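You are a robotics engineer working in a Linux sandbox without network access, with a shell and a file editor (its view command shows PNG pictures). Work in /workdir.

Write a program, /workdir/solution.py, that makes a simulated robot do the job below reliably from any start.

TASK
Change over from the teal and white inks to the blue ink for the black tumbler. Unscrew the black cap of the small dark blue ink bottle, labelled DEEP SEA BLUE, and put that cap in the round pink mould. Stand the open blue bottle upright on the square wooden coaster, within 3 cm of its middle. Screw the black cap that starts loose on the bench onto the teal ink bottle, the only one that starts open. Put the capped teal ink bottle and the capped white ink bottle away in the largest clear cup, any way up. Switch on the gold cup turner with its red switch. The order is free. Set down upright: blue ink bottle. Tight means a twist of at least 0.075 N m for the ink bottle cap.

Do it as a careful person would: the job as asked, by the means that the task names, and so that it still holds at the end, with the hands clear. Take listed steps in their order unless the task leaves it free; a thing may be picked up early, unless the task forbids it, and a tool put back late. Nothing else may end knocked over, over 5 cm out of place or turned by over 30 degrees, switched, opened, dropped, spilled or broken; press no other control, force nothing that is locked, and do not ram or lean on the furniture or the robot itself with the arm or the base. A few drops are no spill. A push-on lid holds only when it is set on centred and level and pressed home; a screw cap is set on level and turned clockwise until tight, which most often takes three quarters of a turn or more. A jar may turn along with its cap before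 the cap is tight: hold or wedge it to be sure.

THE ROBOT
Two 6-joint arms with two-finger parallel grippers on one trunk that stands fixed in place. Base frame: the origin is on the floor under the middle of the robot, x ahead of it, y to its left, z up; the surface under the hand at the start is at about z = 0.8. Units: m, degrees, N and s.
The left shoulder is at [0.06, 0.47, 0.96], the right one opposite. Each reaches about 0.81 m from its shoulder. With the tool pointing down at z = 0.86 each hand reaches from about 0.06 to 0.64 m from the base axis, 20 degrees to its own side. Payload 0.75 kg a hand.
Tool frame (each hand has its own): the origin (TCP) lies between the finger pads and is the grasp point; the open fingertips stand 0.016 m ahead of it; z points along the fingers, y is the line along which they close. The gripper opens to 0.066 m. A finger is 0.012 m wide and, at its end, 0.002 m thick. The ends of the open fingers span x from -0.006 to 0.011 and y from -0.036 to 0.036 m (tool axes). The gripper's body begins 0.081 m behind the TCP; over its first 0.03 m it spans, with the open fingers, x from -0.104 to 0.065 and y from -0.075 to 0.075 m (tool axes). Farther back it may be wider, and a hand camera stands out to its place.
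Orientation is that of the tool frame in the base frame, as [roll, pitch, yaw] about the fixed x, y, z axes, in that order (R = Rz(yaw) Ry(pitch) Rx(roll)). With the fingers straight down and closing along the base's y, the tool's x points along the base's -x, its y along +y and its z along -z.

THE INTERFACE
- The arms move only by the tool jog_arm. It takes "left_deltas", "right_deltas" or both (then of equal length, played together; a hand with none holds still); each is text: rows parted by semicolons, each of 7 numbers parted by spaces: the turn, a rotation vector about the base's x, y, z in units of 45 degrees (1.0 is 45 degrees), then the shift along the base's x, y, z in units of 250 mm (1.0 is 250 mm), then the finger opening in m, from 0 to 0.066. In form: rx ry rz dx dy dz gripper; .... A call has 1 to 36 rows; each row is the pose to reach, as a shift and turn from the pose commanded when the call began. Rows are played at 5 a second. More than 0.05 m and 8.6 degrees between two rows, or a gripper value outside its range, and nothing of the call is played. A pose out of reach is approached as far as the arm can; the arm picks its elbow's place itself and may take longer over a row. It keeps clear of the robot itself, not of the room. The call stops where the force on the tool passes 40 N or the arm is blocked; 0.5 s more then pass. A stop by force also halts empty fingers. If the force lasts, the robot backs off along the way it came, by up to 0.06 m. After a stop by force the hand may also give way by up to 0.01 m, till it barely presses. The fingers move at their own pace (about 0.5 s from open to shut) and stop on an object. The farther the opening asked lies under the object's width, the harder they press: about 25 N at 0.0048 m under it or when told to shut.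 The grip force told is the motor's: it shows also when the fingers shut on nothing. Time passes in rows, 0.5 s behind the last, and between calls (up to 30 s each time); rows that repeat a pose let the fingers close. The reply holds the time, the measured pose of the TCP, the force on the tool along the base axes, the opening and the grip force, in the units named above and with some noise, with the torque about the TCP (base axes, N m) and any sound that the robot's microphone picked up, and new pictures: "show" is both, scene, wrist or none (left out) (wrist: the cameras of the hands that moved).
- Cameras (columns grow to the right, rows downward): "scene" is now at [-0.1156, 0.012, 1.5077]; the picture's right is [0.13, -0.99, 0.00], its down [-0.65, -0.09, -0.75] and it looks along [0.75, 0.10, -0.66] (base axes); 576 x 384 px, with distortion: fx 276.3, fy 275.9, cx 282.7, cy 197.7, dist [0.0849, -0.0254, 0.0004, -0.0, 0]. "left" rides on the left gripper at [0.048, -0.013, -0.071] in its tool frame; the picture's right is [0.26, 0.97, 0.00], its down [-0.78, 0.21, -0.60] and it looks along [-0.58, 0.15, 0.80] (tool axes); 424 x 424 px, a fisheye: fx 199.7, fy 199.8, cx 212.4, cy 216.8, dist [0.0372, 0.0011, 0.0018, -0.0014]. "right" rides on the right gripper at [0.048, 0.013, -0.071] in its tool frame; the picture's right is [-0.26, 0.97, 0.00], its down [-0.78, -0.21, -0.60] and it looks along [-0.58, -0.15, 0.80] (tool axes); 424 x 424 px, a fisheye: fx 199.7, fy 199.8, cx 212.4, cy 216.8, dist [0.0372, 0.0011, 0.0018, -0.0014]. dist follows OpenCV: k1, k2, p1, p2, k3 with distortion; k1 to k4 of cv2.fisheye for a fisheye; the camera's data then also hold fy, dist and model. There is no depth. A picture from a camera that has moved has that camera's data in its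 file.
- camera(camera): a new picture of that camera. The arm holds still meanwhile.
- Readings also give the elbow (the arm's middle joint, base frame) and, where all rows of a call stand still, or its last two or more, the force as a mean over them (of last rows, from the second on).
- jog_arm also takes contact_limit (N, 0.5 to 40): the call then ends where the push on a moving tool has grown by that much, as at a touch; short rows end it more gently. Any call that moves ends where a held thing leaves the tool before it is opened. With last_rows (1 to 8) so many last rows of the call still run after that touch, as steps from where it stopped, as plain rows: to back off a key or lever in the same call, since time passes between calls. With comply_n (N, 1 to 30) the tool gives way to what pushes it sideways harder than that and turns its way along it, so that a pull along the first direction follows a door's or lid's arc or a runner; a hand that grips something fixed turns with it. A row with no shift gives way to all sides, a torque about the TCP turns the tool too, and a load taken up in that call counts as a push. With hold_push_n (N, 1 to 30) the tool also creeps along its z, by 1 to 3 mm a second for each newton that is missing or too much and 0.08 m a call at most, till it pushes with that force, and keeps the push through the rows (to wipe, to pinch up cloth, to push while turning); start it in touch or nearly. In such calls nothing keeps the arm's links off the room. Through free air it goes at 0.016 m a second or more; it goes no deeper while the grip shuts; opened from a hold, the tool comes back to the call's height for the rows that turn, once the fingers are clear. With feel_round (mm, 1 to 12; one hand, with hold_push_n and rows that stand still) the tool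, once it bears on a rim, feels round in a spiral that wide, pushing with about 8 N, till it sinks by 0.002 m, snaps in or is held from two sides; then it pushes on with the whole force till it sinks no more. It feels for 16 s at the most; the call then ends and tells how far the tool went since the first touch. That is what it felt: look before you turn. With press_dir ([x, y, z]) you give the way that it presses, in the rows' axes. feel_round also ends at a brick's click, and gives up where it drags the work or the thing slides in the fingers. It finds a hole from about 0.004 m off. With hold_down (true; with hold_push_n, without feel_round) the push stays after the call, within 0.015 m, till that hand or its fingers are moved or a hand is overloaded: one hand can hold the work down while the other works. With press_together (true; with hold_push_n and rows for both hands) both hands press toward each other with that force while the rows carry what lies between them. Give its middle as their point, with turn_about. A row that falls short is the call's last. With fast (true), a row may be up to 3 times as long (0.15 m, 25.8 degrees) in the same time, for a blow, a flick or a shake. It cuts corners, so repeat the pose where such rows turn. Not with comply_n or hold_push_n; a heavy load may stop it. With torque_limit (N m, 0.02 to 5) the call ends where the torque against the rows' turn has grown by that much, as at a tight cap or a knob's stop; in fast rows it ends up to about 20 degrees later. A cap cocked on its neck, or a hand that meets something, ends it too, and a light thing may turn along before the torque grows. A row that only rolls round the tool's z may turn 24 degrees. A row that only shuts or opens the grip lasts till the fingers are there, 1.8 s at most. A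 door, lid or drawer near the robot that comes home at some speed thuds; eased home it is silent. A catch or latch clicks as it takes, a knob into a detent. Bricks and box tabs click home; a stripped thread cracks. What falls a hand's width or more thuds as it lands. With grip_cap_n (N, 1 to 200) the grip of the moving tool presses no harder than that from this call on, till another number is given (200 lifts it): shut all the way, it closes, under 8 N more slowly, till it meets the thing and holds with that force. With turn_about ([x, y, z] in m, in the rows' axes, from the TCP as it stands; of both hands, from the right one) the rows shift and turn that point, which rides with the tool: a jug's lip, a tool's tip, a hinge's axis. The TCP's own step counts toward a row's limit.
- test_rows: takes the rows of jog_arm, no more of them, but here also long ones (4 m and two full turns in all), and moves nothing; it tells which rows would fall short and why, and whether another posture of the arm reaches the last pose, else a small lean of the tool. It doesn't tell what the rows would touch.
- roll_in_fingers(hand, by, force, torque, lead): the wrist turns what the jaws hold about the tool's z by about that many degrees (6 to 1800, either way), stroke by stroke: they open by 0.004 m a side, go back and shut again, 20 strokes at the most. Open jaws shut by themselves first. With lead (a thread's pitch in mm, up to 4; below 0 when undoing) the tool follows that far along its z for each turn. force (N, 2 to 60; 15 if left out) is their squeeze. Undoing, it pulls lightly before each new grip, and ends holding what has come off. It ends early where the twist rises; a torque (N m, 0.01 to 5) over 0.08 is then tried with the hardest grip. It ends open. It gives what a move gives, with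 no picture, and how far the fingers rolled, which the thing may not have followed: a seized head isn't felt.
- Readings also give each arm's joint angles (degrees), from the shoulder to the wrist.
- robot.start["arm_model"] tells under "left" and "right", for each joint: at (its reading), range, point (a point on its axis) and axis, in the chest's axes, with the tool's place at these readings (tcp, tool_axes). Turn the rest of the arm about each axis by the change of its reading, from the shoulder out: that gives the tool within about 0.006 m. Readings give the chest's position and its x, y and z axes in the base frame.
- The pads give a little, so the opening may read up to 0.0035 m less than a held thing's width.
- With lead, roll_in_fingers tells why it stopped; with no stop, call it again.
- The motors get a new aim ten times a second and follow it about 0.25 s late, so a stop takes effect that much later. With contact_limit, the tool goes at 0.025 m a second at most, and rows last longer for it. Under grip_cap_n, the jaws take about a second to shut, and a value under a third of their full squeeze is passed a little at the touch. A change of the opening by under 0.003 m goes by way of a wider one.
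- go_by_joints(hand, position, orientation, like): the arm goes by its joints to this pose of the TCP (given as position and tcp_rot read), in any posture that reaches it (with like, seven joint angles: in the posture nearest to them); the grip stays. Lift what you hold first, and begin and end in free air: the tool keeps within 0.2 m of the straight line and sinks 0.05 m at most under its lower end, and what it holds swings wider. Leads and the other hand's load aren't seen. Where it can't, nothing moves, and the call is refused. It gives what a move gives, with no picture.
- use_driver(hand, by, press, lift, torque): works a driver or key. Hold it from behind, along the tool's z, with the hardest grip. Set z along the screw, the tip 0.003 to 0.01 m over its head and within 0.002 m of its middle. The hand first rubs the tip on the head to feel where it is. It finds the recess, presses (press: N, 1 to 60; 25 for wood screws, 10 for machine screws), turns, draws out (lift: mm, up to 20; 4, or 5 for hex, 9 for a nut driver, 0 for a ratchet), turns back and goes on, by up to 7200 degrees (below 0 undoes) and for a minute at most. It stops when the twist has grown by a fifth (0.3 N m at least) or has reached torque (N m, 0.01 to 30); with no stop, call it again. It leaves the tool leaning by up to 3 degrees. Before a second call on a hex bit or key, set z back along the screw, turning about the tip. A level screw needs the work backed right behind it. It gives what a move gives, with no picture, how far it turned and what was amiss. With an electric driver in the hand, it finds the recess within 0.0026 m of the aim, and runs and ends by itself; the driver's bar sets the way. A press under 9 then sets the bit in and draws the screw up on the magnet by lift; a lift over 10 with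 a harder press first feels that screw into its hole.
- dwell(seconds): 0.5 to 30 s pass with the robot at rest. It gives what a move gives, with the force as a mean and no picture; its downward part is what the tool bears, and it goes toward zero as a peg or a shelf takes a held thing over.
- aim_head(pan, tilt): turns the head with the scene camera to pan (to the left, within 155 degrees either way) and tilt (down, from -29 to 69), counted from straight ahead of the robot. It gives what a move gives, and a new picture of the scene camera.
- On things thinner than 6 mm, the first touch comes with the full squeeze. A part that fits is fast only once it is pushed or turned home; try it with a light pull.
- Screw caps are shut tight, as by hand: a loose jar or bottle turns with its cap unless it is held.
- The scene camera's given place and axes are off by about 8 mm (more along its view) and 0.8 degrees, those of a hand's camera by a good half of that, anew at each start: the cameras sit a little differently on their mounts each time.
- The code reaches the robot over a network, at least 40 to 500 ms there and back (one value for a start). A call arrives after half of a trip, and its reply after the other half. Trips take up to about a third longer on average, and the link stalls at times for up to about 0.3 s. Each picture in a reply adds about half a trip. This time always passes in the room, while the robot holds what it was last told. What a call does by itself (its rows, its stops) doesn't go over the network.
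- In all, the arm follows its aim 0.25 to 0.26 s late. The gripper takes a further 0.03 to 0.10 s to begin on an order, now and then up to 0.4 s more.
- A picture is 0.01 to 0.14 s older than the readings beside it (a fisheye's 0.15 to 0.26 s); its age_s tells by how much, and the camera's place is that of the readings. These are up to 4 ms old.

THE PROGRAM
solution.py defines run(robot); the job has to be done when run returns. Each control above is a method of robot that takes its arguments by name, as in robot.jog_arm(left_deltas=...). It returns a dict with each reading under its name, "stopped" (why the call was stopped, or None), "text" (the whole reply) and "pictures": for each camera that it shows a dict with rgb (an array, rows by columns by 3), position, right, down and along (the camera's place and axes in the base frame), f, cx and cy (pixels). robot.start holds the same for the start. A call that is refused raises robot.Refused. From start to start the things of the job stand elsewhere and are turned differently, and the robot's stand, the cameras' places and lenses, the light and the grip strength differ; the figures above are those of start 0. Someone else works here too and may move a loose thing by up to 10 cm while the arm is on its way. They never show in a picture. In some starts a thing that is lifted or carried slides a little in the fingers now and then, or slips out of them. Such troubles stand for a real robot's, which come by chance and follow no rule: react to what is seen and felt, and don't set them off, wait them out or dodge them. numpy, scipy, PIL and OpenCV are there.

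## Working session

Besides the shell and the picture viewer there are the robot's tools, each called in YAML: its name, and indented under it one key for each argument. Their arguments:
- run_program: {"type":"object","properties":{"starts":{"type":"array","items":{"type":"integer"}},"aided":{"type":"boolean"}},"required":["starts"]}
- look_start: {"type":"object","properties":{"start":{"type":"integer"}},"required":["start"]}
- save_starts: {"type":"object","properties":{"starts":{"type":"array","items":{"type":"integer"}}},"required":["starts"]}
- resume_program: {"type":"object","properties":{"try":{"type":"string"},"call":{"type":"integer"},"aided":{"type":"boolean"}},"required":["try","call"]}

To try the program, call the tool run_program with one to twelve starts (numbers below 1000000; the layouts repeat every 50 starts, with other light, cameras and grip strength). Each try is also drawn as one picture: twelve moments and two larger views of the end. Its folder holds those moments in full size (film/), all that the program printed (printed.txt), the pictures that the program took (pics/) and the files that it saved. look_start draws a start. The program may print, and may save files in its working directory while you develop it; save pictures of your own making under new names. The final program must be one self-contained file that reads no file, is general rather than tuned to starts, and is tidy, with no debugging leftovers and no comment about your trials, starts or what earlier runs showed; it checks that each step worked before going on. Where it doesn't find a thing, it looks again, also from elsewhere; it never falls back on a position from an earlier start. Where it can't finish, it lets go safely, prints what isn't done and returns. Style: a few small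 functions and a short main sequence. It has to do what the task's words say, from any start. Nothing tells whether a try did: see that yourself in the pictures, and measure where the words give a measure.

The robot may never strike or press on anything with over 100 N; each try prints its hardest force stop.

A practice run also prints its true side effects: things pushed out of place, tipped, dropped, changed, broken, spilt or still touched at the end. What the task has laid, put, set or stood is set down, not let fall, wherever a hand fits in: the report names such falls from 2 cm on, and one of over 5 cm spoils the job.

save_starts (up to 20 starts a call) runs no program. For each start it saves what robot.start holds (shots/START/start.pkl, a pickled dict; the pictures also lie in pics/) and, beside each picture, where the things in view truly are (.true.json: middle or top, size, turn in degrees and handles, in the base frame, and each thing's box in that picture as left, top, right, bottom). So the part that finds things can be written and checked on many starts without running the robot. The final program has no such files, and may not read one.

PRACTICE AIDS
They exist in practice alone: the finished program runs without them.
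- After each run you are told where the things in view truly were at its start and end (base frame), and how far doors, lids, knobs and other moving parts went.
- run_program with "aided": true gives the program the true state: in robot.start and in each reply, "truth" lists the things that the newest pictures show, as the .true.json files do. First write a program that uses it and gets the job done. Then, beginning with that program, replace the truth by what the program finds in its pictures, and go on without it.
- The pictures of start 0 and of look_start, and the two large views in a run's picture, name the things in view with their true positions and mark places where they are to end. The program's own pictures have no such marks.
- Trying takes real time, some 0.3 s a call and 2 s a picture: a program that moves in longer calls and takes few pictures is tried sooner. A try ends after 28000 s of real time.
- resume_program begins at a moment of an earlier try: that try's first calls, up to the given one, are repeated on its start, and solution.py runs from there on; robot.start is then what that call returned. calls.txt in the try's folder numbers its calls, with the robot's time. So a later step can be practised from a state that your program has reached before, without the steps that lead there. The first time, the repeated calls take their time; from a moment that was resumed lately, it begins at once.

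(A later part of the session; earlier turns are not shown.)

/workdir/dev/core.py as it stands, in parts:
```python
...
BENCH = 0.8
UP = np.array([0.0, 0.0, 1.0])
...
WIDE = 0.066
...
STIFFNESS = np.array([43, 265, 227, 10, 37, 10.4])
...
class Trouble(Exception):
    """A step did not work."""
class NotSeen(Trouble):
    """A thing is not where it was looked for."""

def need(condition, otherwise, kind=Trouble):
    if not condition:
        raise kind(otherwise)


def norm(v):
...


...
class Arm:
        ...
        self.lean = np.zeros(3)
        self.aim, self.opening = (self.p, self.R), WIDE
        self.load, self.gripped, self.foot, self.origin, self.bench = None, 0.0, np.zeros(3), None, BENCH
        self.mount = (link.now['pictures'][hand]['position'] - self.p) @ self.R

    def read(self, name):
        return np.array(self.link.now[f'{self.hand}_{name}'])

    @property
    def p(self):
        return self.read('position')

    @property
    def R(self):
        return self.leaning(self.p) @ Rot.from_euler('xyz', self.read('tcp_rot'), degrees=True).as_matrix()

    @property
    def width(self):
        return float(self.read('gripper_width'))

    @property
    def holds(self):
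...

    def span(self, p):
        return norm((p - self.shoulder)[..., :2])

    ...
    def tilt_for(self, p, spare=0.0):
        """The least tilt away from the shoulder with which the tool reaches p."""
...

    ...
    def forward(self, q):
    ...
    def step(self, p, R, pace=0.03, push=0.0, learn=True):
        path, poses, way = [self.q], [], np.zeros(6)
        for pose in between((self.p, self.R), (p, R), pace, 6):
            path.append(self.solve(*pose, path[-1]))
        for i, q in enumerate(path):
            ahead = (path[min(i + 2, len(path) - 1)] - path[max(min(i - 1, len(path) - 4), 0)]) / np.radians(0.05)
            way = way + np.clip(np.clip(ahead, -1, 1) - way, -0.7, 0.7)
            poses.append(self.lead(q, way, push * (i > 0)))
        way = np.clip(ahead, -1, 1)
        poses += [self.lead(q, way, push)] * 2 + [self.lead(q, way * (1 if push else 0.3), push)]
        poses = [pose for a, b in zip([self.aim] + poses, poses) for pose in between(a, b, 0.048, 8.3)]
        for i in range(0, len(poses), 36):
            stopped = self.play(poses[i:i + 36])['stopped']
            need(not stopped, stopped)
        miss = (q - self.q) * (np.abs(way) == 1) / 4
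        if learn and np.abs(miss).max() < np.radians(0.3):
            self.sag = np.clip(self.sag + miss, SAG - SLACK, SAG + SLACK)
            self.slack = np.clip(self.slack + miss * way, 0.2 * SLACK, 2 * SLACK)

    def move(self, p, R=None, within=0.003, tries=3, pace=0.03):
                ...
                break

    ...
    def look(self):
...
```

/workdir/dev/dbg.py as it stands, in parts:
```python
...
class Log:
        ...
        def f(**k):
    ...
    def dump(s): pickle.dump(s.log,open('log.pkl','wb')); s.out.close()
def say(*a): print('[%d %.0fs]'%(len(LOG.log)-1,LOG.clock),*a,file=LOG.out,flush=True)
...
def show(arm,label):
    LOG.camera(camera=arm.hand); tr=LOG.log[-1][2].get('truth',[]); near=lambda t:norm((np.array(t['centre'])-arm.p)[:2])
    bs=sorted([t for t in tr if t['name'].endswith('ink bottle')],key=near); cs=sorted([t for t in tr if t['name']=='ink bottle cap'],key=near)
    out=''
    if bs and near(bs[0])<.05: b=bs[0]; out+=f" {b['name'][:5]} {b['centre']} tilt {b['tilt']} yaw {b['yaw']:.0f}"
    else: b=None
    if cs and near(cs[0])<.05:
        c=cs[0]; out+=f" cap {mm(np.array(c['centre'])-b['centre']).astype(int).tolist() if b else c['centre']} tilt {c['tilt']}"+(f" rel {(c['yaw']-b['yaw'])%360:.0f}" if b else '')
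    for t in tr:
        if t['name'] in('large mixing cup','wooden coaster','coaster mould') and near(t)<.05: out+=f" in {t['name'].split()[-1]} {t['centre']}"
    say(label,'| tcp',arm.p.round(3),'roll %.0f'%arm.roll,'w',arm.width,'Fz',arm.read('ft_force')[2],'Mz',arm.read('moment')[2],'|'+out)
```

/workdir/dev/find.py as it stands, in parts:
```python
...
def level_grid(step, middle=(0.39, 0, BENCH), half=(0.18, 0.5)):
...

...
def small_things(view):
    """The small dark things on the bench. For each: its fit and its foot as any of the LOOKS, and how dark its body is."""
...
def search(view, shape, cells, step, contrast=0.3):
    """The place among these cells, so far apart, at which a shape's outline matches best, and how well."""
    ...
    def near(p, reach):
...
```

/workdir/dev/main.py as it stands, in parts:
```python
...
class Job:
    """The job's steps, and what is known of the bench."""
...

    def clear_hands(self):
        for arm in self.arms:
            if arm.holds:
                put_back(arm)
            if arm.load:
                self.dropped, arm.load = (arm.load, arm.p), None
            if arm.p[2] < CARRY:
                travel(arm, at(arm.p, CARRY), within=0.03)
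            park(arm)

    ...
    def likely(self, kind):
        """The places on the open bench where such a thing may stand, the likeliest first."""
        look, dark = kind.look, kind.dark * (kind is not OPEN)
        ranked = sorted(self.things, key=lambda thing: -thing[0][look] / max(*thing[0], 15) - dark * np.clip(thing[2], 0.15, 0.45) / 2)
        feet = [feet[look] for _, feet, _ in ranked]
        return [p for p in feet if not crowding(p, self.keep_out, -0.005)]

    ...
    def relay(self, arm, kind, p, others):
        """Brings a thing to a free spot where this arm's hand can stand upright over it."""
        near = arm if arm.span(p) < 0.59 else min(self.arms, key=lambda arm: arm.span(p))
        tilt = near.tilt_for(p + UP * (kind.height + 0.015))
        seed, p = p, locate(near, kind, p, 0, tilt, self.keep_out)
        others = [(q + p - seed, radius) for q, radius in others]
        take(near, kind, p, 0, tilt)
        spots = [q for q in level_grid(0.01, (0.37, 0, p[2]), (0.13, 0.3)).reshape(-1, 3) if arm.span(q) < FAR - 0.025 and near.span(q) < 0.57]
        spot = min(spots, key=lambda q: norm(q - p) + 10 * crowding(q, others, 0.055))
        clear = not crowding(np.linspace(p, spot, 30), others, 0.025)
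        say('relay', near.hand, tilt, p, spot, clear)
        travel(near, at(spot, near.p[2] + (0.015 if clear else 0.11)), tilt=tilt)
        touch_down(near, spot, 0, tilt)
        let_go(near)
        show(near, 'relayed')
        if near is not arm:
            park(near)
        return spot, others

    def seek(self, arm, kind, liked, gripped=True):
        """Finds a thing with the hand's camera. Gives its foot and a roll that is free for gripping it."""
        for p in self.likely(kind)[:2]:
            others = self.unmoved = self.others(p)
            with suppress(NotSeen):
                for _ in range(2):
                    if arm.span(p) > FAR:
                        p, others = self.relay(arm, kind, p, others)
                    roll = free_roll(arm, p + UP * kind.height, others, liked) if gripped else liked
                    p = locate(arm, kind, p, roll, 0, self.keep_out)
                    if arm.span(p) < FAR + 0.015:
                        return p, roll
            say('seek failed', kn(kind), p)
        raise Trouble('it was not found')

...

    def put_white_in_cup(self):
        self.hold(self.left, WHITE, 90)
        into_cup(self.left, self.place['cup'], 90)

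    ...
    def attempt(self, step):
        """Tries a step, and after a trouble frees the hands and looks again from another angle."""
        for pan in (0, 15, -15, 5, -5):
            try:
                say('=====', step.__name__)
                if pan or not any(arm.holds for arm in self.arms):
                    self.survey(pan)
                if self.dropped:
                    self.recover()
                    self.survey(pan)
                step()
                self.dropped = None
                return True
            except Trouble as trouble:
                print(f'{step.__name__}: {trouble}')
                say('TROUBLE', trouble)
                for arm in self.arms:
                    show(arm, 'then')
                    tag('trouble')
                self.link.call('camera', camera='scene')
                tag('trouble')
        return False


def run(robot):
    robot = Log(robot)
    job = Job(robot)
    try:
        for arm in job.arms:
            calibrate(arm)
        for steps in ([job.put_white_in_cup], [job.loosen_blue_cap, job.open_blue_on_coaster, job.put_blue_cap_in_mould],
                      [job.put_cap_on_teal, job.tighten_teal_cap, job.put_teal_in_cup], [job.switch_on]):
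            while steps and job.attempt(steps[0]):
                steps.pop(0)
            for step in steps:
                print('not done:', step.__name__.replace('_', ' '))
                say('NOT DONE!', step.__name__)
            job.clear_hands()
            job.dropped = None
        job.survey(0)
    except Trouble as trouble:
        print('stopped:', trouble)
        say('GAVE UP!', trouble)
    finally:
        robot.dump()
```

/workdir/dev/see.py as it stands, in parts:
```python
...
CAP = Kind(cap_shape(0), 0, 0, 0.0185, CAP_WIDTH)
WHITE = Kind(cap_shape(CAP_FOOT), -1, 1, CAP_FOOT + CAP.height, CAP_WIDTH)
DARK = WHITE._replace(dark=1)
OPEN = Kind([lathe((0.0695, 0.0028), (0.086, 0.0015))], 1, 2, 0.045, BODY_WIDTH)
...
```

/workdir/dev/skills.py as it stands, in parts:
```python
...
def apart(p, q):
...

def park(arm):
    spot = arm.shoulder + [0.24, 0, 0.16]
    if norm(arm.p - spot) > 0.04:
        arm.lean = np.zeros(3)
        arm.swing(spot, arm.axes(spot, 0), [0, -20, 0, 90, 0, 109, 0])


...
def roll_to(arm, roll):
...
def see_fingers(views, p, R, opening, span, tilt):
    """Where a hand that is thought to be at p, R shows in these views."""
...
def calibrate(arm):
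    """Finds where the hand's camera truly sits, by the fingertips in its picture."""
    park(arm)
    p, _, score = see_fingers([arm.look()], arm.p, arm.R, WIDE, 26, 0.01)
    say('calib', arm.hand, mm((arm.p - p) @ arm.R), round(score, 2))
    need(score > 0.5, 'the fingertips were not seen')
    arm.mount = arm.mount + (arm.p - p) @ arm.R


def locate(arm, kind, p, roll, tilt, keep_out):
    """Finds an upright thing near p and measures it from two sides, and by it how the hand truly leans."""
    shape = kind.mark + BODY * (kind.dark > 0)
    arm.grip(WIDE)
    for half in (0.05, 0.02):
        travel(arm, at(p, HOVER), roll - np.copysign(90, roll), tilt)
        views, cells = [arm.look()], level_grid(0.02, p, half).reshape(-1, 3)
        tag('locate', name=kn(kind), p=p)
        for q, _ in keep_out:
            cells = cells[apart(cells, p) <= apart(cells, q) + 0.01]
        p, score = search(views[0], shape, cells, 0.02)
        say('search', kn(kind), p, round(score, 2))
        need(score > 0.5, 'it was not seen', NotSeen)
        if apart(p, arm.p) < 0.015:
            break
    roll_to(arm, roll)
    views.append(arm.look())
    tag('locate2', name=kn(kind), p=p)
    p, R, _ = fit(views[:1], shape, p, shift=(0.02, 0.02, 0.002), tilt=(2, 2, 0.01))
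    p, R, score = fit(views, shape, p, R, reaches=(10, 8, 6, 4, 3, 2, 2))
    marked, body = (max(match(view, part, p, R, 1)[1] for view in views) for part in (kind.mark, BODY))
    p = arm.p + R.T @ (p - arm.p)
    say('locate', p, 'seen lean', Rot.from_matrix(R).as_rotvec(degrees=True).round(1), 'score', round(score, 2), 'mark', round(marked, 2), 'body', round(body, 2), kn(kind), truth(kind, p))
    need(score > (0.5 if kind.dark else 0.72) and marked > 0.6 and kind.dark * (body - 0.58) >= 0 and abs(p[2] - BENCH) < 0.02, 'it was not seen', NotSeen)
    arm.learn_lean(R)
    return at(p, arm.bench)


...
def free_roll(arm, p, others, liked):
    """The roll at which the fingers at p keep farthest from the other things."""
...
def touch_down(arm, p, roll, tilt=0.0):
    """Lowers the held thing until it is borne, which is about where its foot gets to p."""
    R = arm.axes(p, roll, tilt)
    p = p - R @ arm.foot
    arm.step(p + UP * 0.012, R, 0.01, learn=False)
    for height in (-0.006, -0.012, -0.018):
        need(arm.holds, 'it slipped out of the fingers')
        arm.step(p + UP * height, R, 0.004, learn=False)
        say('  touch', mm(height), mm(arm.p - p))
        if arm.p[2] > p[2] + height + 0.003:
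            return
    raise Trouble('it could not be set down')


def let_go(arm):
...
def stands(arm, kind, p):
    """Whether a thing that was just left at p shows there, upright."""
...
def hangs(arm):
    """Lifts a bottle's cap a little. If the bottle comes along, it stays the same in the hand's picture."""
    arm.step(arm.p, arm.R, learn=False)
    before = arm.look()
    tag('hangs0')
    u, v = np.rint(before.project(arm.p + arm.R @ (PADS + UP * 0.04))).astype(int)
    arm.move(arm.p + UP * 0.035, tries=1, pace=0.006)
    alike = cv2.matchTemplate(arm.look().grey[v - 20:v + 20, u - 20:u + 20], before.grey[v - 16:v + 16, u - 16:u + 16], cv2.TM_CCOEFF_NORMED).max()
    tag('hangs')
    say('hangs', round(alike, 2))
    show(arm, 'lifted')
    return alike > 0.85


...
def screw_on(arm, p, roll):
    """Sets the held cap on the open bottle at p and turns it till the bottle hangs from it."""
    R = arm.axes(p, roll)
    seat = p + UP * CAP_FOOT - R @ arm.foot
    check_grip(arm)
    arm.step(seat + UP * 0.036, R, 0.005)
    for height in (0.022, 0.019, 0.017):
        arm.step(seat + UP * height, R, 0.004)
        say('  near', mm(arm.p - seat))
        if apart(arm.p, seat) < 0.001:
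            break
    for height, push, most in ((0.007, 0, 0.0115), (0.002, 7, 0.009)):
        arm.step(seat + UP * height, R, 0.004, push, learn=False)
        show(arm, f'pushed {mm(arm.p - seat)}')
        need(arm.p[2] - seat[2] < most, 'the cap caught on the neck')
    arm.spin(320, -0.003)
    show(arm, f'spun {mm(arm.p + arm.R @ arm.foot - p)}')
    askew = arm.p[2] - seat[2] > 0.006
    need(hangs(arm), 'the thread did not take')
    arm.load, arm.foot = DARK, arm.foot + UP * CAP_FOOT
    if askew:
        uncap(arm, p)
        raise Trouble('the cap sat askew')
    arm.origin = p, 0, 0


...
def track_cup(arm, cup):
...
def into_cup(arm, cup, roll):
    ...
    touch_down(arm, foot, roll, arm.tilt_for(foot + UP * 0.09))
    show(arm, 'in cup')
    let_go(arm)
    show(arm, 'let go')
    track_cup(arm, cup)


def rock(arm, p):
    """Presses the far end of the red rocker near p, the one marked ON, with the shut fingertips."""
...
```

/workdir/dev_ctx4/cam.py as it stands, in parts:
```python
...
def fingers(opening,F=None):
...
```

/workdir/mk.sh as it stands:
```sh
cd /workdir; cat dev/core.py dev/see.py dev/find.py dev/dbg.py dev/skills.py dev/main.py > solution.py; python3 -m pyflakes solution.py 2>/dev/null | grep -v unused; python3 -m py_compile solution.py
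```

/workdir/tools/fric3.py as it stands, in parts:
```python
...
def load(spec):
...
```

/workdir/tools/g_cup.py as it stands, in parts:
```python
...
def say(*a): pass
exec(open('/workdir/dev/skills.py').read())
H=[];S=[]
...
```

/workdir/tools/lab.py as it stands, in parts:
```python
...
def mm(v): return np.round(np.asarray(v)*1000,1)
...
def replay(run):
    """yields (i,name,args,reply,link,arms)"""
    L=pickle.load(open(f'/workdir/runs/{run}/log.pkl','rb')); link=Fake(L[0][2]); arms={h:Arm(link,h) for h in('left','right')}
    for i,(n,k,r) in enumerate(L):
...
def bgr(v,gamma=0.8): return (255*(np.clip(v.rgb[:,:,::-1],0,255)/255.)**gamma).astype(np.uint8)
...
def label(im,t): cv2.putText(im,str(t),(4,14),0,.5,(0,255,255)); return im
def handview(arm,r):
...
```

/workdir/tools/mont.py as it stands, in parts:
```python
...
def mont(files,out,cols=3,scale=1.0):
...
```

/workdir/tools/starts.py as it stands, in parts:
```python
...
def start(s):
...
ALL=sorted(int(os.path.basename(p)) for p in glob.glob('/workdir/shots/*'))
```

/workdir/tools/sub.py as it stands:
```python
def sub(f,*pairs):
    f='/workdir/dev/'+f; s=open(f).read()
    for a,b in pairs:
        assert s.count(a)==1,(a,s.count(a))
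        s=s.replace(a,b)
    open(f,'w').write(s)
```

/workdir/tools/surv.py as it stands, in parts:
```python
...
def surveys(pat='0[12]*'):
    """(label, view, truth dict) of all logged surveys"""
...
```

View /workdir/view/a.png

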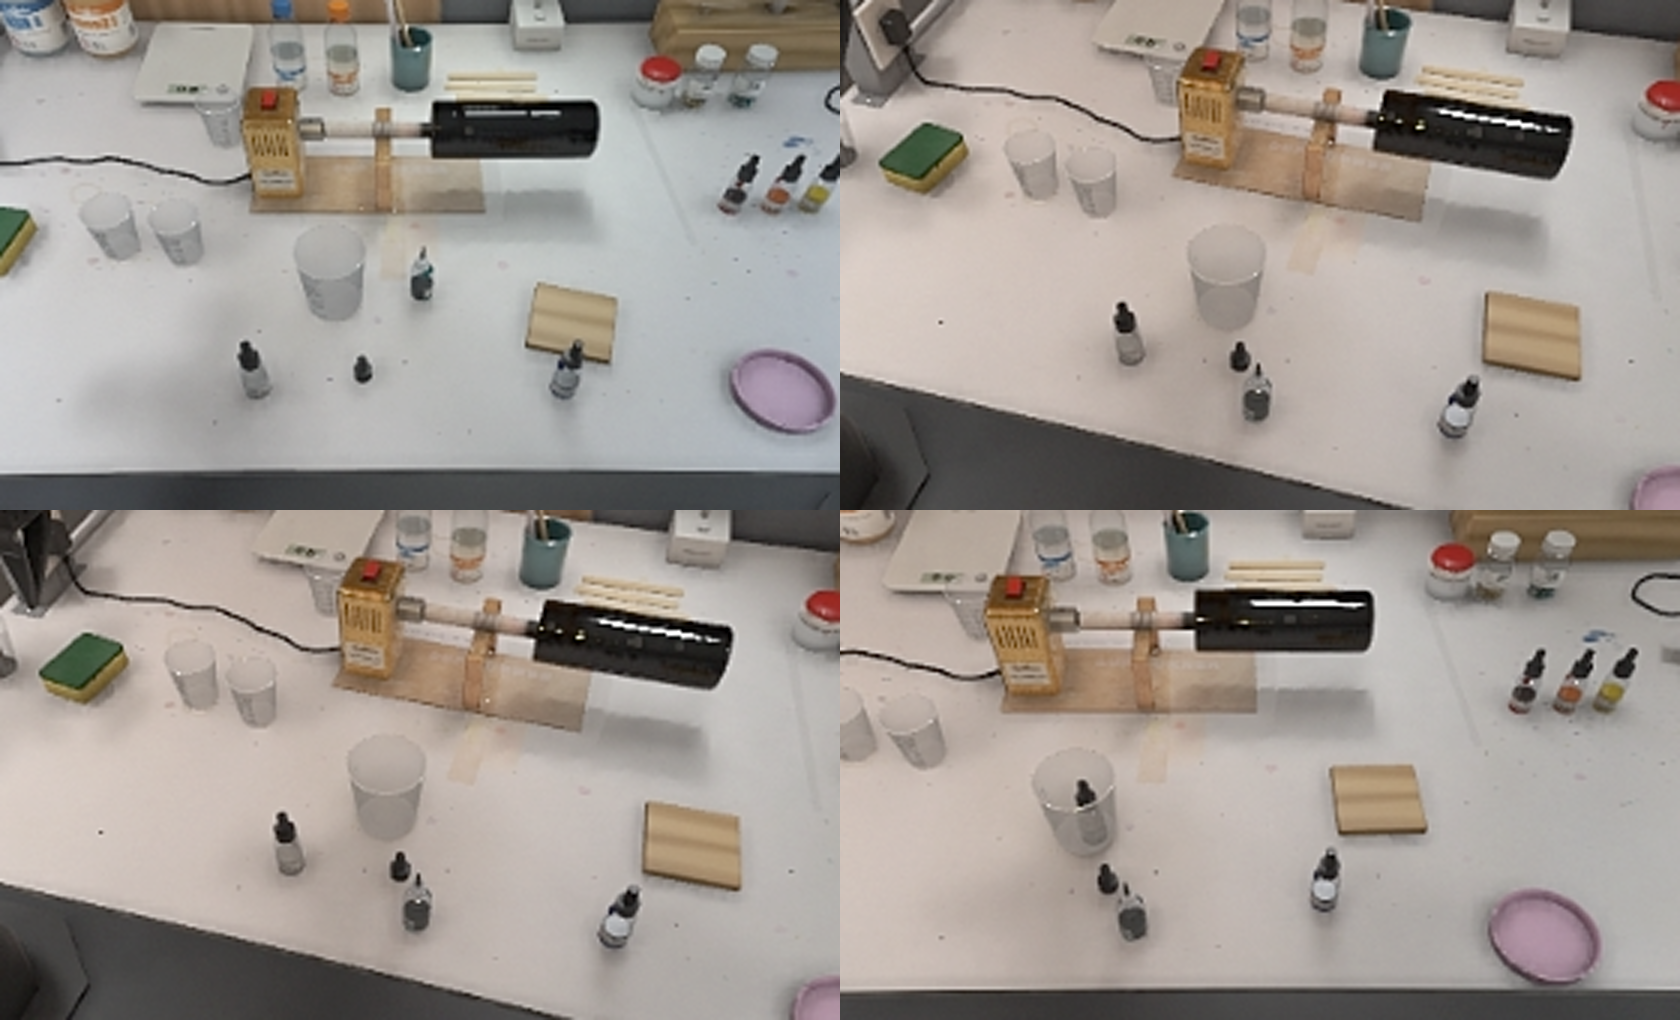

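```bash
cd /workdir/tools; ls -t | head -30; cat t_surv*.py 2>/dev/null | head -60
```

```text
t_push.py
t_cup6.py
t_cup5.py
t_cup4.py
g_cup.py
t_track3.py
t_track2.py
t_track.py
sum.sh
sub.py
t_force.py
events.py
t_f2.py
b_fing.py
t_cup3.py
t_fing.py
t_cup2.py
t_h2.py
t_rank.py
t_inhand.py
t_hang.py
t_cup.py
surv.py
t_shade.py
t_body.py
t_sw.py
lab.py
t_hold.py
pics.py
t_find.py
```

```bash
cd /workdir/tools; cat surv.py t_rank.py
```

```text
from starts import *
def surveys(pat='0[12]*'):
    """(label, view, truth dict) of all logged surveys"""
    for run in sorted(glob.glob('/workdir/runs/'+pat)):
        if not os.path.exists(run+'/log.pkl') or int(os.path.basename(run)[:3])<17: continue
        for i,(n,k,r) in enumerate(pickle.load(open(run+'/log.pkl','rb'))):
            if k.get('tag')=='survey':
                out={}
                for x in r['truth']:
                    nm=x['name']; c=np.array(x['centre'])
                    if nm=='ink bottle cap':
                        if c[2]>.819: continue
                        nm='cap'
                    out[nm]=c
                yield f'{os.path.basename(run)}:{i}',View(r['pictures']['scene']),out
from surv import *
N={'blue':'blue ink bottle','white':'white ink bottle','teal':'teal ink bottle','cap':'cap'}
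data=[]
for lab,v,t in list(surveys())+[(s,*start(s)) for s in ALL]:
    F=small_things(v); data.append((lab,F,t))
pickle.dump(data,open('/tmp/rank.pkl','wb'))
for k in ('white','blue','teal','cap'):
    rows=[]
    for lab,F,t in data:
        if N[k] not in t or t[N[k]][2]>.845: continue
        f=min(F,key=lambda f:norm((f[1][1]-t[N[k]])[:2]))
        rows.append([*(np.array(f[0])/max(*f[0],15)),f[2]])
    print(k,len(rows)); print(np.percentile(rows,[0,5,50,95,100],axis=0).T.round(2))
```

```bash
cd /workdir/tools; cat starts.py | head -30; cat > t_rank2.py <<'E'
from surv import *
N={'blue':'blue ink bottle','white':'white ink bottle','teal':'teal ink bottle','cap':'cap'}
K={'blue':DARK,'white':WHITE,'teal':OPEN,'cap':CAP}
if not os.path.exists('/tmp/rank2.pkl'):
    data=[]
    for lab,v,t in list(surveys('02[2-57]*'))+[(s,*start(s)) for s in ALL]:
        data.append((lab,small_things(v),t))
    pickle.dump(data,open('/tmp/rank2.pkl','wb'))
data=pickle.load(open('/tmp/rank2.pkl','rb'))
def old(f,look,dark): return f[0][look]/max(*f[0],15)+dark*np.clip(f[2],.15,.45)/2
def mk(w,top,lo=.15,hi=.45,floor=15):
    def new(f,look,dark): return min(top,f[0][look]/max(*np.delete(f[0],look),floor))+dark*np.clip(f[2],lo,hi)*w
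    return new
for name,fn in [('old',old)]+[((w,top,hi),mk(w,top,hi=hi)) for w in (.5,1,1.5) for top in (1.1,1.2,2) for hi in (.45,.6)]:
    out={}
    for k in N:
        bad=[];n=0;marg=[]
        for lab,F,t in data:
            if N[k] not in t or t[N[k]][2]>.845: continue
            kind=K[k]; look,dark=kind.look,kind.dark*(kind is not OPEN)
            ko=[(t[m],r) for m,r in (('large mixing cup',.05),('wooden coaster',.055),('coaster mould',.055)) if m in t]
            C=[f for f in F if all(norm((f[1][look]-q-[.015,0,0])[:2])>r for q,r in ko)]
            if k=='blue' and 'teal ink bottle' in t and 'cap' not in t: continue
            d=[norm((f[1][look]-t[N[k]])[:2]) for f in C]
            if not d: continue
            s=np.array([fn(f,look,dark) for f in C]); i=int(np.argmin(d)); n+=1
            m=s[i]-np.delete(s,i).max() if len(s)>1 else 1; marg.append(m)
            if m<0: bad.append(str(lab).replace('start',''))
        out[k]=(len(bad),n,round(np.percentile(marg,5),2))
        if name=='old': print(k,bad)
    print(name,out)
E
python3 t_rank2.py
```

```text
from lab import *
import json
def start(s):
    d=pickle.load(open(f'/workdir/shots/{s}/start.pkl','rb')); v=View(d['pictures']['scene'])
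    f=[x for x in glob.glob(f'/workdir/shots/{s}/**/*scene*.true.json',recursive=True)][0]; t=json.load(open(f))
    t=t if isinstance(t,list) else [x for x in t.values() if isinstance(x,list)][0]
    out={}
    for x in t:
        n=x['name']; c=np.array(x.get('centre',x.get('middle')))
        if n=='ink bottle cap':
            if c[2]>.83: continue
            n='cap'
        out[n]=c
    return v,out
ALL=sorted(int(os.path.basename(p)) for p in glob.glob('/workdir/shots/*'))
blue ['025_21:79', '025_21:101', '025_21:119', '025_21:137', '025_21:249', '025_21:358', '025_21:377']
white ['027_21:5', '13']
teal ['027_26:4', '027_26:103', '027_26:216', '26']
cap ['025_21:79', '025_21:101', '025_21:119', '025_21:249', '26']
old {'blue': (7, 45, np.float64(-0.87)), 'white': (2, 72, np.float64(0.01)), 'teal': (4, 167, np.float64(0.08)), 'cap': (5, 45, np.float64(-0.04))}
(0.5, 1.1, 0.45) {'blue': (7, 45, np.float64(-0.87)), 'white': (0, 72, np.float64(0.03)), 'teal': (6, 167, np.float64(0.15)), 'cap': (5, 45, np.float64(-0.14))}
(0.5, 1.1, 0.6) {'blue': (7, 45, np.float64(-0.87)), 'white': (0, 72, np.float64(0.05)), 'teal': (6, 167, np.float64(0.15)), 'cap': (5, 45, np.float64(-0.14))}
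(0.5, 1.2, 0.45) {'blue': (13, 45, np.float64(-0.87)), 'white': (0, 72, np.float64(0.03)), 'teal': (7, 167, np.float64(0.15)), 'cap': (6, 45, np.float64(-0.24))}
(0.5, 1.2, 0.6) {'blue': (7, 45, np.float64(-0.87)), 'white': (0, 72, np.float64(0.05)), 'teal': (7, 167, np.float64(0.15)), 'cap': (6, 45, np.float64(-0.24))}
(0.5, 2, 0.45) {'blue': (33, 45, np.float64(-0.87)), 'white': (2, 72, np.float64(0.01)), 'teal': (7, 167, np.float64(0.15)), 'cap': (6, 45, np.float64(-0.32))}
(0.5, 2, 0.6) {'blue': (28, 45, np.float64(-0.87)), 'white': (0, 72, np.float64(0.01)), 'teal': (7, 167, np.float64(0.15)), 'cap': (6, 45, np.float64(-0.32))}
(1, 1.1, 0.45) {'blue': (7, 45, np.float64(-0.99)), 'white': (1, 72, np.float64(0.03)), 'teal': (6, 167, np.float64(0.15)), 'cap': (5, 45, np.float64(-0.14))}
(1, 1.1, 0.6) {'blue': (7, 45, np.float64(-0.99)), 'white': (1, 72, np.float64(0.04)), 'teal': (6, 167, np.float64(0.15)), 'cap': (5, 45, np.float64(-0.14))}
(1, 1.2, 0.45) {'blue': (7, 45, np.float64(-0.99)), 'white': (0, 72, np.float64(0.06)), 'teal': (7, 167, np.float64(0.15)), 'cap': (6, 45, np.float64(-0.24))}
(1, 1.2, 0.6) {'blue': (7, 45, np.float64(-0.99)), 'white': (0, 72, np.float64(0.08)), 'teal': (7, 167, np.float64(0.15)), 'cap': (6, 45, np.float64(-0.24))}
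(1, 2, 0.45) {'blue': (29, 45, np.float64(-0.99)), 'white': (0, 72, np.float64(0.05)), 'teal': (7, 167, np.float64(0.15)), 'cap': (6, 45, np.float64(-0.32))}
(1, 2, 0.6) {'blue': (17, 45, np.float64(-0.99)), 'white': (0, 72, np.float64(0.06)), 'teal': (7, 167, np.float64(0.15)), 'cap': (6, 45, np.float64(-0.32))}
(1.5, 1.1, 0.45) {'blue': (7, 45, np.float64(-1.11)), 'white': (13, 72, np.float64(-0.06)), 'teal': (6, 167, np.float64(0.15)), 'cap': (5, 45, np.float64(-0.14))}
(1.5, 1.1, 0.6) {'blue': (7, 45, np.float64(-1.11)), 'white': (13, 72, np.float64(-0.06)), 'teal': (6, 167, np.float64(0.15)), 'cap': (5, 45, np.float64(-0.14))}
(1.5, 1.2, 0.45) {'blue': (7, 45, np.float64(-1.11)), 'white': (2, 72, np.float64(0.04)), 'teal': (7, 167, np.float64(0.15)), 'cap': (6, 45, np.float64(-0.24))}
(1.5, 1.2, 0.6) {'blue': (7, 45, np.float64(-1.11)), 'white': (2, 72, np.float64(0.04)), 'teal': (7, 167, np.float64(0.15)), 'cap': (6, 45, np.float64(-0.24))}
(1.5, 2, 0.45) {'blue': (23, 45, np.float64(-1.11)), 'white': (0, 72, np.float64(0.09)), 'teal': (7, 167, np.float64(0.15)), 'cap': (6, 45, np.float64(-0.32))}
(1.5, 2, 0.6) {'blue': (9, 45, np.float64(-1.11)), 'white': (0, 72, np.float64(0.1)), 'teal': (7, 167, np.float64(0.15)), 'cap': (6, 45, np.float64(-0.32))}
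```

```bash
cd /workdir/tools; cat events.py; for n in 022 023 024 025 027; do python3 events.py $n 2>&1 | cut -c1-200 | head -30; done; grep -l "left the tool" ../runs/*/debug.txt | xargs grep -H "STOP.*left the tool" | cut -c1-110
```

```text
# slides in the fingers (by truth: held thing relative to the TCP) and things moved far from both hands
from lab import *
for run in sorted(glob.glob('/workdir/runs/'+sys.argv[1]+'_*')):
  run=os.path.basename(run); last={}; prev={}; ev=[]; wl={}
  for i,n,k,r,link,arms in replay(run):
    if n=='jog_arm':
        for h,a in arms.items():
            if h+'_deltas' in k:
                o=float(k[h+'_deltas'].split()[-1])
                if o>0: prev.pop(h,None); wl.pop(h,None)
                else:
                    if h in wl and abs(a.width-wl[h])>.0012: ev.append(f'[{i}] {h} width {wl[h]}->{a.width}')
                    wl[h]=a.width
                a.opening=o
    for t in r.get('truth',[]):
        c=np.array(t['centre']); nm=t['name']
        if nm in('blue ink bottle','white ink bottle','teal ink bottle','large mixing cup','wooden coaster','coaster mould'):
            if nm in last and norm(c-last[nm])>.02 and c[2]<.86 and last[nm][2]<.86 and not any(a.opening==0 for a in arms.values() if 'bottle' in nm): ev.append(f'[{i}] {nm} {last[nm]}->{c}')
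            last[nm]=c
    if n=='camera' and k['camera']!='scene':
        a=arms[k['camera']]
        if a.opening==0 and a.width>.005:
            cs=[t for t in r.get('truth',[]) if t['name']=='ink bottle cap' and norm(np.array(t['centre'])-a.p)<.035]
            if cs:
                z=(a.p-cs[0]['centre'])[2]*1000; tl=cs[0].get('tilt',0); h=a.hand
                if h in prev and (abs(z-prev[h][0])>4 or abs(tl-prev[h][1])>3): ev.append(f'[{i}] {h} {k.get("tag","")} z {prev[h][0]:.0f}->{z:.0f} tilt {prev[h][1]}->{tl}')
                prev[h]=z,tl
  print(run,'; '.join(ev))
022_start0 
022_start1 
022_start2 
022_start3 
022_start4 
022_start6 
022_start7 [37] left above z 1->-0 tilt 46->42
022_start8 
023_start10 
023_start11 
023_start12 [27] left above z 1->-1 tilt 0->4
023_start13 
023_start2 
023_start3 
023_start6 
023_start7 [106] right  z 2->2 tilt 2->6
023_start8 
023_start9 
024_start14 [112] right  z 4->3 tilt 2->6; [127] right  z 2->2 tilt 10->4
024_start15 
024_start2 [108] right  z -5->-5 tilt 2->6
024_start6 
025_start14 [110] right  z 4->2 tilt 1->7
025_start16 [26] left above z 2->-1 tilt 0->27; [29] left above z -1->-3 tilt 27->46; [33] left above z -3->-3 tilt 46->53; [76] left above z 0->-3 tilt 0->27; [80] left above z -3->-4 tilt 27->45; [8
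025_start17 
025_start18 [109] right  z 5->5 tilt 3->8; [113] right  z 4->4 tilt 7->2
025_start19 [102] right  z 3->2 tilt 1->5
025_start2 [105] right  z -2->-2 tilt 2->6
025_start20 [164] right  z -1->-2 tilt 4->0
025_start21 [29] left above z -1->-0 tilt 0->7; [74] right width 0.0202->0.0; [226] left  z 0->-1 tilt 1->6; [229] left  z -1->-2 tilt 6->11; [338] left above z -0->0 tilt 1->6; [342] left cup z 1->0 
027_start16 
027_start20 
027_start21 [39] left above z 0->-1 tilt 1->8
027_start22 
027_start23 
027_start24 
027_start25 
027_start26 [25] left width 0.0202->0.0; [182] right  z 3->2 tilt 0->4
../runs/015_start26/debug.txt:[80 103s] STOP jog_arm stopped in row 3 (left hand): the held thing left the too
../runs/015_start76/debug.txt:[82 130s] STOP jog_arm stopped in row 3 (left hand): the held thing left the too
../runs/025_start21/debug.txt:[74 102s] STOP jog_arm stopped in row 9 (right hand): the held thing left the to
../runs/027_start26/debug.txt:[25 29s] STOP jog_arm stopped in row 8 (left hand): the held thing left the tool
```

```bash
cd /workdir/tools; python3 - <<'E'
from sub import sub
sub('core.py',
("""    def span(self, p):""",'''    @property
    def give(self):
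        """How far the tool yields upward for each newton."""
        return (self.forward(self.q)[2][2] ** 2 / STIFFNESS).sum()

    def span(self, p):'''))
sub('skills.py',
("""    p, _, score = see_fingers([arm.look()], arm.p, arm.R, WIDE, 26, 0.01)
    say('calib', arm.hand, mm((arm.p - p) @ arm.R), round(score, 2))
    need(score > 0.5, 'the fingertips were not seen')
    arm.mount = arm.mount + (arm.p - p) @ arm.R
""","""    for roll in (0, 90, -90):
        roll_to(arm, roll)
        p, _, score = see_fingers([arm.look()], arm.p, arm.R, WIDE, 26, 0.01)
        say('calib', arm.hand, mm((arm.p - p) @ arm.R), round(score, 2))
        if score > 0.5:
            arm.mount = arm.mount + (arm.p - p) @ arm.R
            return
    raise Trouble('the fingertips were not seen')
"""),
("""    need(score > (0.5 if kind.dark else 0.72) and marked > 0.6 and kind.dark * (body - 0.58) >= 0 and abs(p[2] - BENCH) < 0.02, 'it was not seen', NotSeen)
""","""    need(score > 0.5 and marked > (0.7 if kind is DARK else 0.85) and kind.dark * (body - 0.58) >= 0, 'it was not seen', NotSeen)
    need(abs(p[2] - BENCH) < 0.02 and R[2, 2] > np.cos(np.radians(10)), 'it was not seen upright', NotSeen)
"""),
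("""    for height in (-0.006, -0.012, -0.018):
        need(arm.holds, 'it slipped out of the fingers')
        arm.step(p + UP * height, R, 0.004, learn=False)
        say('  touch', mm(height), mm(arm.p - p))
        if arm.p[2] > p[2] + height + 0.003:
""","""    pace = np.clip(8 * arm.give, 0.003, 0.006)
    for height in np.arange(0.006 - 2 * pace, -0.02, -pace):
        need(arm.holds, 'it slipped out of the fingers')
        arm.step(p + UP * height, R, 0.004, learn=False)
        say('  touch', mm(height), mm(arm.p - p), arm.read('ft_force'))
        if arm.p[2] > p[2] + height + pace / 2:
"""),
("""    arm.move(arm.p + UP * 0.035, tries=1, pace=0.006)
""","""    with suppress(Slipped):
        arm.move(arm.p + UP * 0.035, tries=1, pace=0.006)
"""),
("""    need(hangs(arm), 'the thread did not take')""","""    need(hangs(arm) or not arm.holds, 'the thread did not take')"""),
("""    if askew:
""","""    if askew and arm.holds:
"""))
sub('core.py',
("""def need(""",'''class Slipped(Trouble):
    """A held thing left the fingers."""


def need('''),
("need(not stopped, stopped)","need(not stopped, stopped, Slipped if 'left the tool' in str(stopped) else Trouble)"))
sub('main.py',
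("""    def clear_hands(self):
        for arm in self.arms:
""",'''    def clear_hands(self, but=None):
        """Sets down what the hands hold and parks the arms."""
        for arm in self.arms:
            if arm is but:
                continue
'''),
("""        ranked = sorted(self.things, key=lambda thing: -thing[0][look] / max(*thing[0], 15) - dark * np.clip(thing[2], 0.15, 0.45) / 2)
        feet = [feet[look] for _, feet, _ in ranked]
""","""
        def likeness(thing):
            fits, _, body = thing
            return min(1.2, fits[look] / max(*np.delete(fits, look), 15)) + dark * np.clip(body, 0.15, 0.6)
        feet = [feet[look] for _, feet, _ in sorted(self.things, key=likeness, reverse=True)]
"""),
("""        tilt = near.tilt_for(p + UP * (kind.height + 0.015))
""","""        tilt = near.tilt_for(p + UP * (kind.height + 0.015))
        self.clear_hands(but=near)
"""),
("""        if near is not arm:
            park(near)
""",""),
("""                    roll = free_roll(arm""","""                    self.clear_hands(but=arm)
                    roll = free_roll(arm"""),
("raise Trouble('it was not found')","raise NotSeen('it was not found')"),
("""            with suppress(NotSeen):
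                self.clear_hands()
""","""            with suppress(NotSeen):
                need(apart(p, self.place['cup']) > 0.05, 'it is in the cup', NotSeen)
                self.clear_hands(but=arm)
"""),
("""        for pan in (0, 15, -15, 5, -5):
""","""        lost = False
        for pan in (0, 15, -15, 5, -5, 10, -10):
"""),
("                if self.dropped:\n","                if lost and self.dropped:\n"),
("""                print(f'{step.__name__}: {trouble}')
""","""                print(f'{step.__name__}: {trouble}')
                lost = isinstance(trouble, NotSeen)
"""),
("""        return False

""",'''        return False

    def rest(self):
        for _ in range(3):
            with suppress(Trouble):
                self.clear_hands()
        self.dropped = None

'''),
("""            job.clear_hands()
            job.dropped = None
""","""            job.rest()
"""))
E
cd ..; sh mk.sh; cd tools; python3 - <<'E'
from lab import *
exec(open('/workdir/dev/skills.py').read().split('def park')[0])
# is the bottle seen in the cup after letting go?
ims=[]
for run in sorted(glob.glob('/workdir/runs/02[57]_*')):
  run=os.path.basename(run); out=[]; prev=None
  L=list(pickle.load(open(f'/workdir/runs/{run}/log.pkl','rb')))
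  for i,n,k,r,link,arms in replay(run):
    if k.get('tag')=='cup' and L[i-1][0]=='camera':
        a=arms['left']; v=handview(a,r); cup=k['p']
        q,s=search(v,WHITE.mark,level_grid(0.02,cup+UP*.004,0.02),0.02)
        out.append((i,mm(q-cup)[:2].tolist(),round(float(s),2))); ims.append(label(bgr(v),f'{run[9:]} {i} {s:.2f}'))
  print(run,out)
mont(ims[-12:],'/workdir/view/a.png',4,.8)
E
```

```text
025_start14 [(45, [-6.3, -25.3], 0.94), (283, [15.1, 14.8], 0.87)]
025_start16 [(141, [0.1, -24.5], 0.97), (435, [-5.4, -3.5], 0.81)]
025_start17 [(42, [-13.6, -13.5], 0.96), (265, [-5.1, -14.2], 0.97)]
025_start18 [(42, [-3.6, -7.8], 0.98), (282, [-6.1, -18.0], 0.99)]
025_start19 [(41, [0.5, -18.5], 0.98), (237, [1.0, -10.2], 0.99)]
025_start2 [(41, [-7.4, -11.3], 0.97), (274, [-3.3, -18.0], 0.93)]
025_start20 [(44, [-9.2, -16.8], 0.98), (319, [-1.4, -9.0], 0.95)]
025_start21 [(48, [-13.9, -15.9], 0.97), (354, [0.2, -11.2], 0.97)]
027_start16 [(41, [0.1, -23.8], 0.98), (242, [0.3, -4.3], 0.95)]
027_start20 [(41, [-8.9, -18.3], 0.98), (271, [-3.2, -11.0], 0.94)]
027_start21 [(63, [12.7, -13.5], 1.0)]
027_start22 [(42, [-16.1, -20.2], 0.99), (336, [0.5, -7.0], 0.98)]
027_start23 [(47, [-5.5, -11.8], 0.99), (365, [-9.0, -8.1], 0.79)]
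027_start24 [(43, [-11.2, -13.9], 0.97), (235, [6.3, -8.5], 0.76)]
027_start25 [(41, [-9.3, -16.9], 0.94), (344, [-3.0, -4.8], 0.99)]
027_start26 [(99, [-5.5, -11.1], 0.96), (326, [-2.6, -5.9], 0.79)]
```

View /workdir/view/a.png

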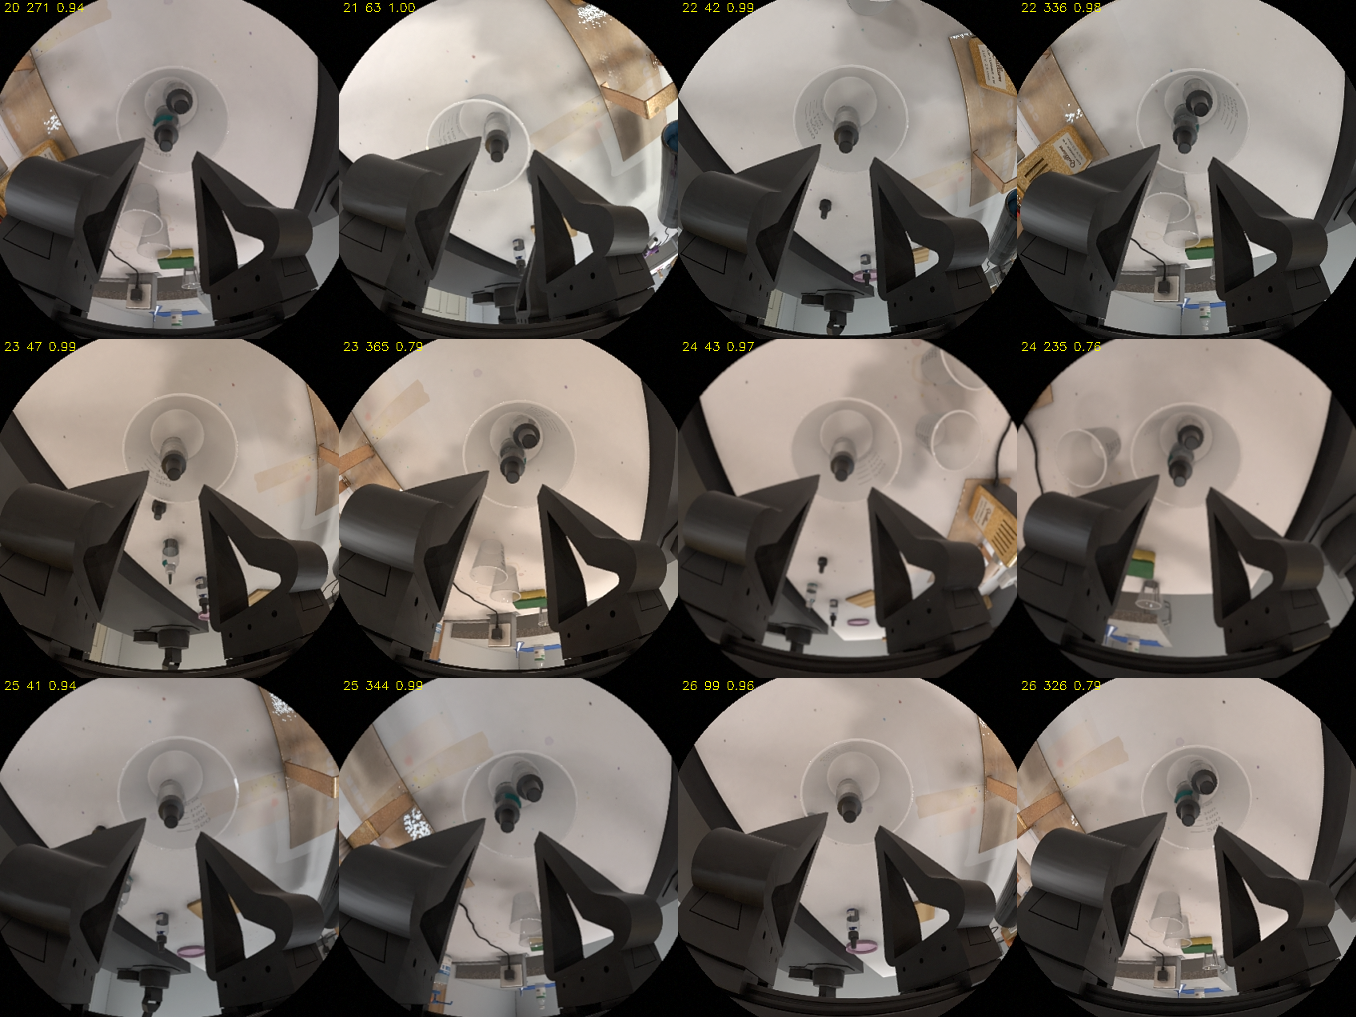

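```bash
cd /workdir/tools; python3 - <<'E'
from sub import sub
sub('skills.py',
("""    show(arm, 'in cup')
    let_go(arm)
    show(arm, 'let go')
    track_cup(arm, cup)
""","""    show(arm, 'in cup')
    kind, foot = arm.load, arm.p + arm.R @ arm.foot
    let_go(arm)
    show(arm, 'let go')
    track_cup(arm, cup)
    need(stands(arm, kind, foot), 'the bottle is not seen in the cup')
"""))
s=open('/workdir/dev/main.py').read()
s=s[:s.index('def run(robot)')]+'''def run(robot):
    robot = Log(robot)
    job = Job(robot)
    ready = job.attempt(job.calibrate_hands)
    for steps in ([job.put_white_in_cup],
                  [job.loosen_blue_cap, job.open_blue_on_coaster, job.put_blue_cap_in_mould],
                  [job.put_cap_on_teal, job.tighten_teal_cap, job.put_teal_in_cup],
                  [job.switch_on]):
        while ready and steps and job.attempt(steps[0]):
            steps.pop(0)
        for step in steps:
            print('not done:', step.__name__.replace('_', ' '))
            say('NOT DONE!', step.__name__)
        job.rest()
    robot.dump()
'''
open('/workdir/dev/main.py','w').write(s)
sub('main.py',("""    def put_white_in_cup(self):""","""    def calibrate_hands(self):
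        for arm in self.arms:
            calibrate(arm)

    def put_white_in_cup(self):"""),
("except Trouble as trouble:","except (Trouble, ValueError, cv2.error) as trouble:"))
sub('skills.py',("""    park(arm)
    for roll in (0, 90, -90):""","""    for roll in (0, 90, -90):"""))
E
cd ..; sh mk.sh
```

```text
(no output)
```

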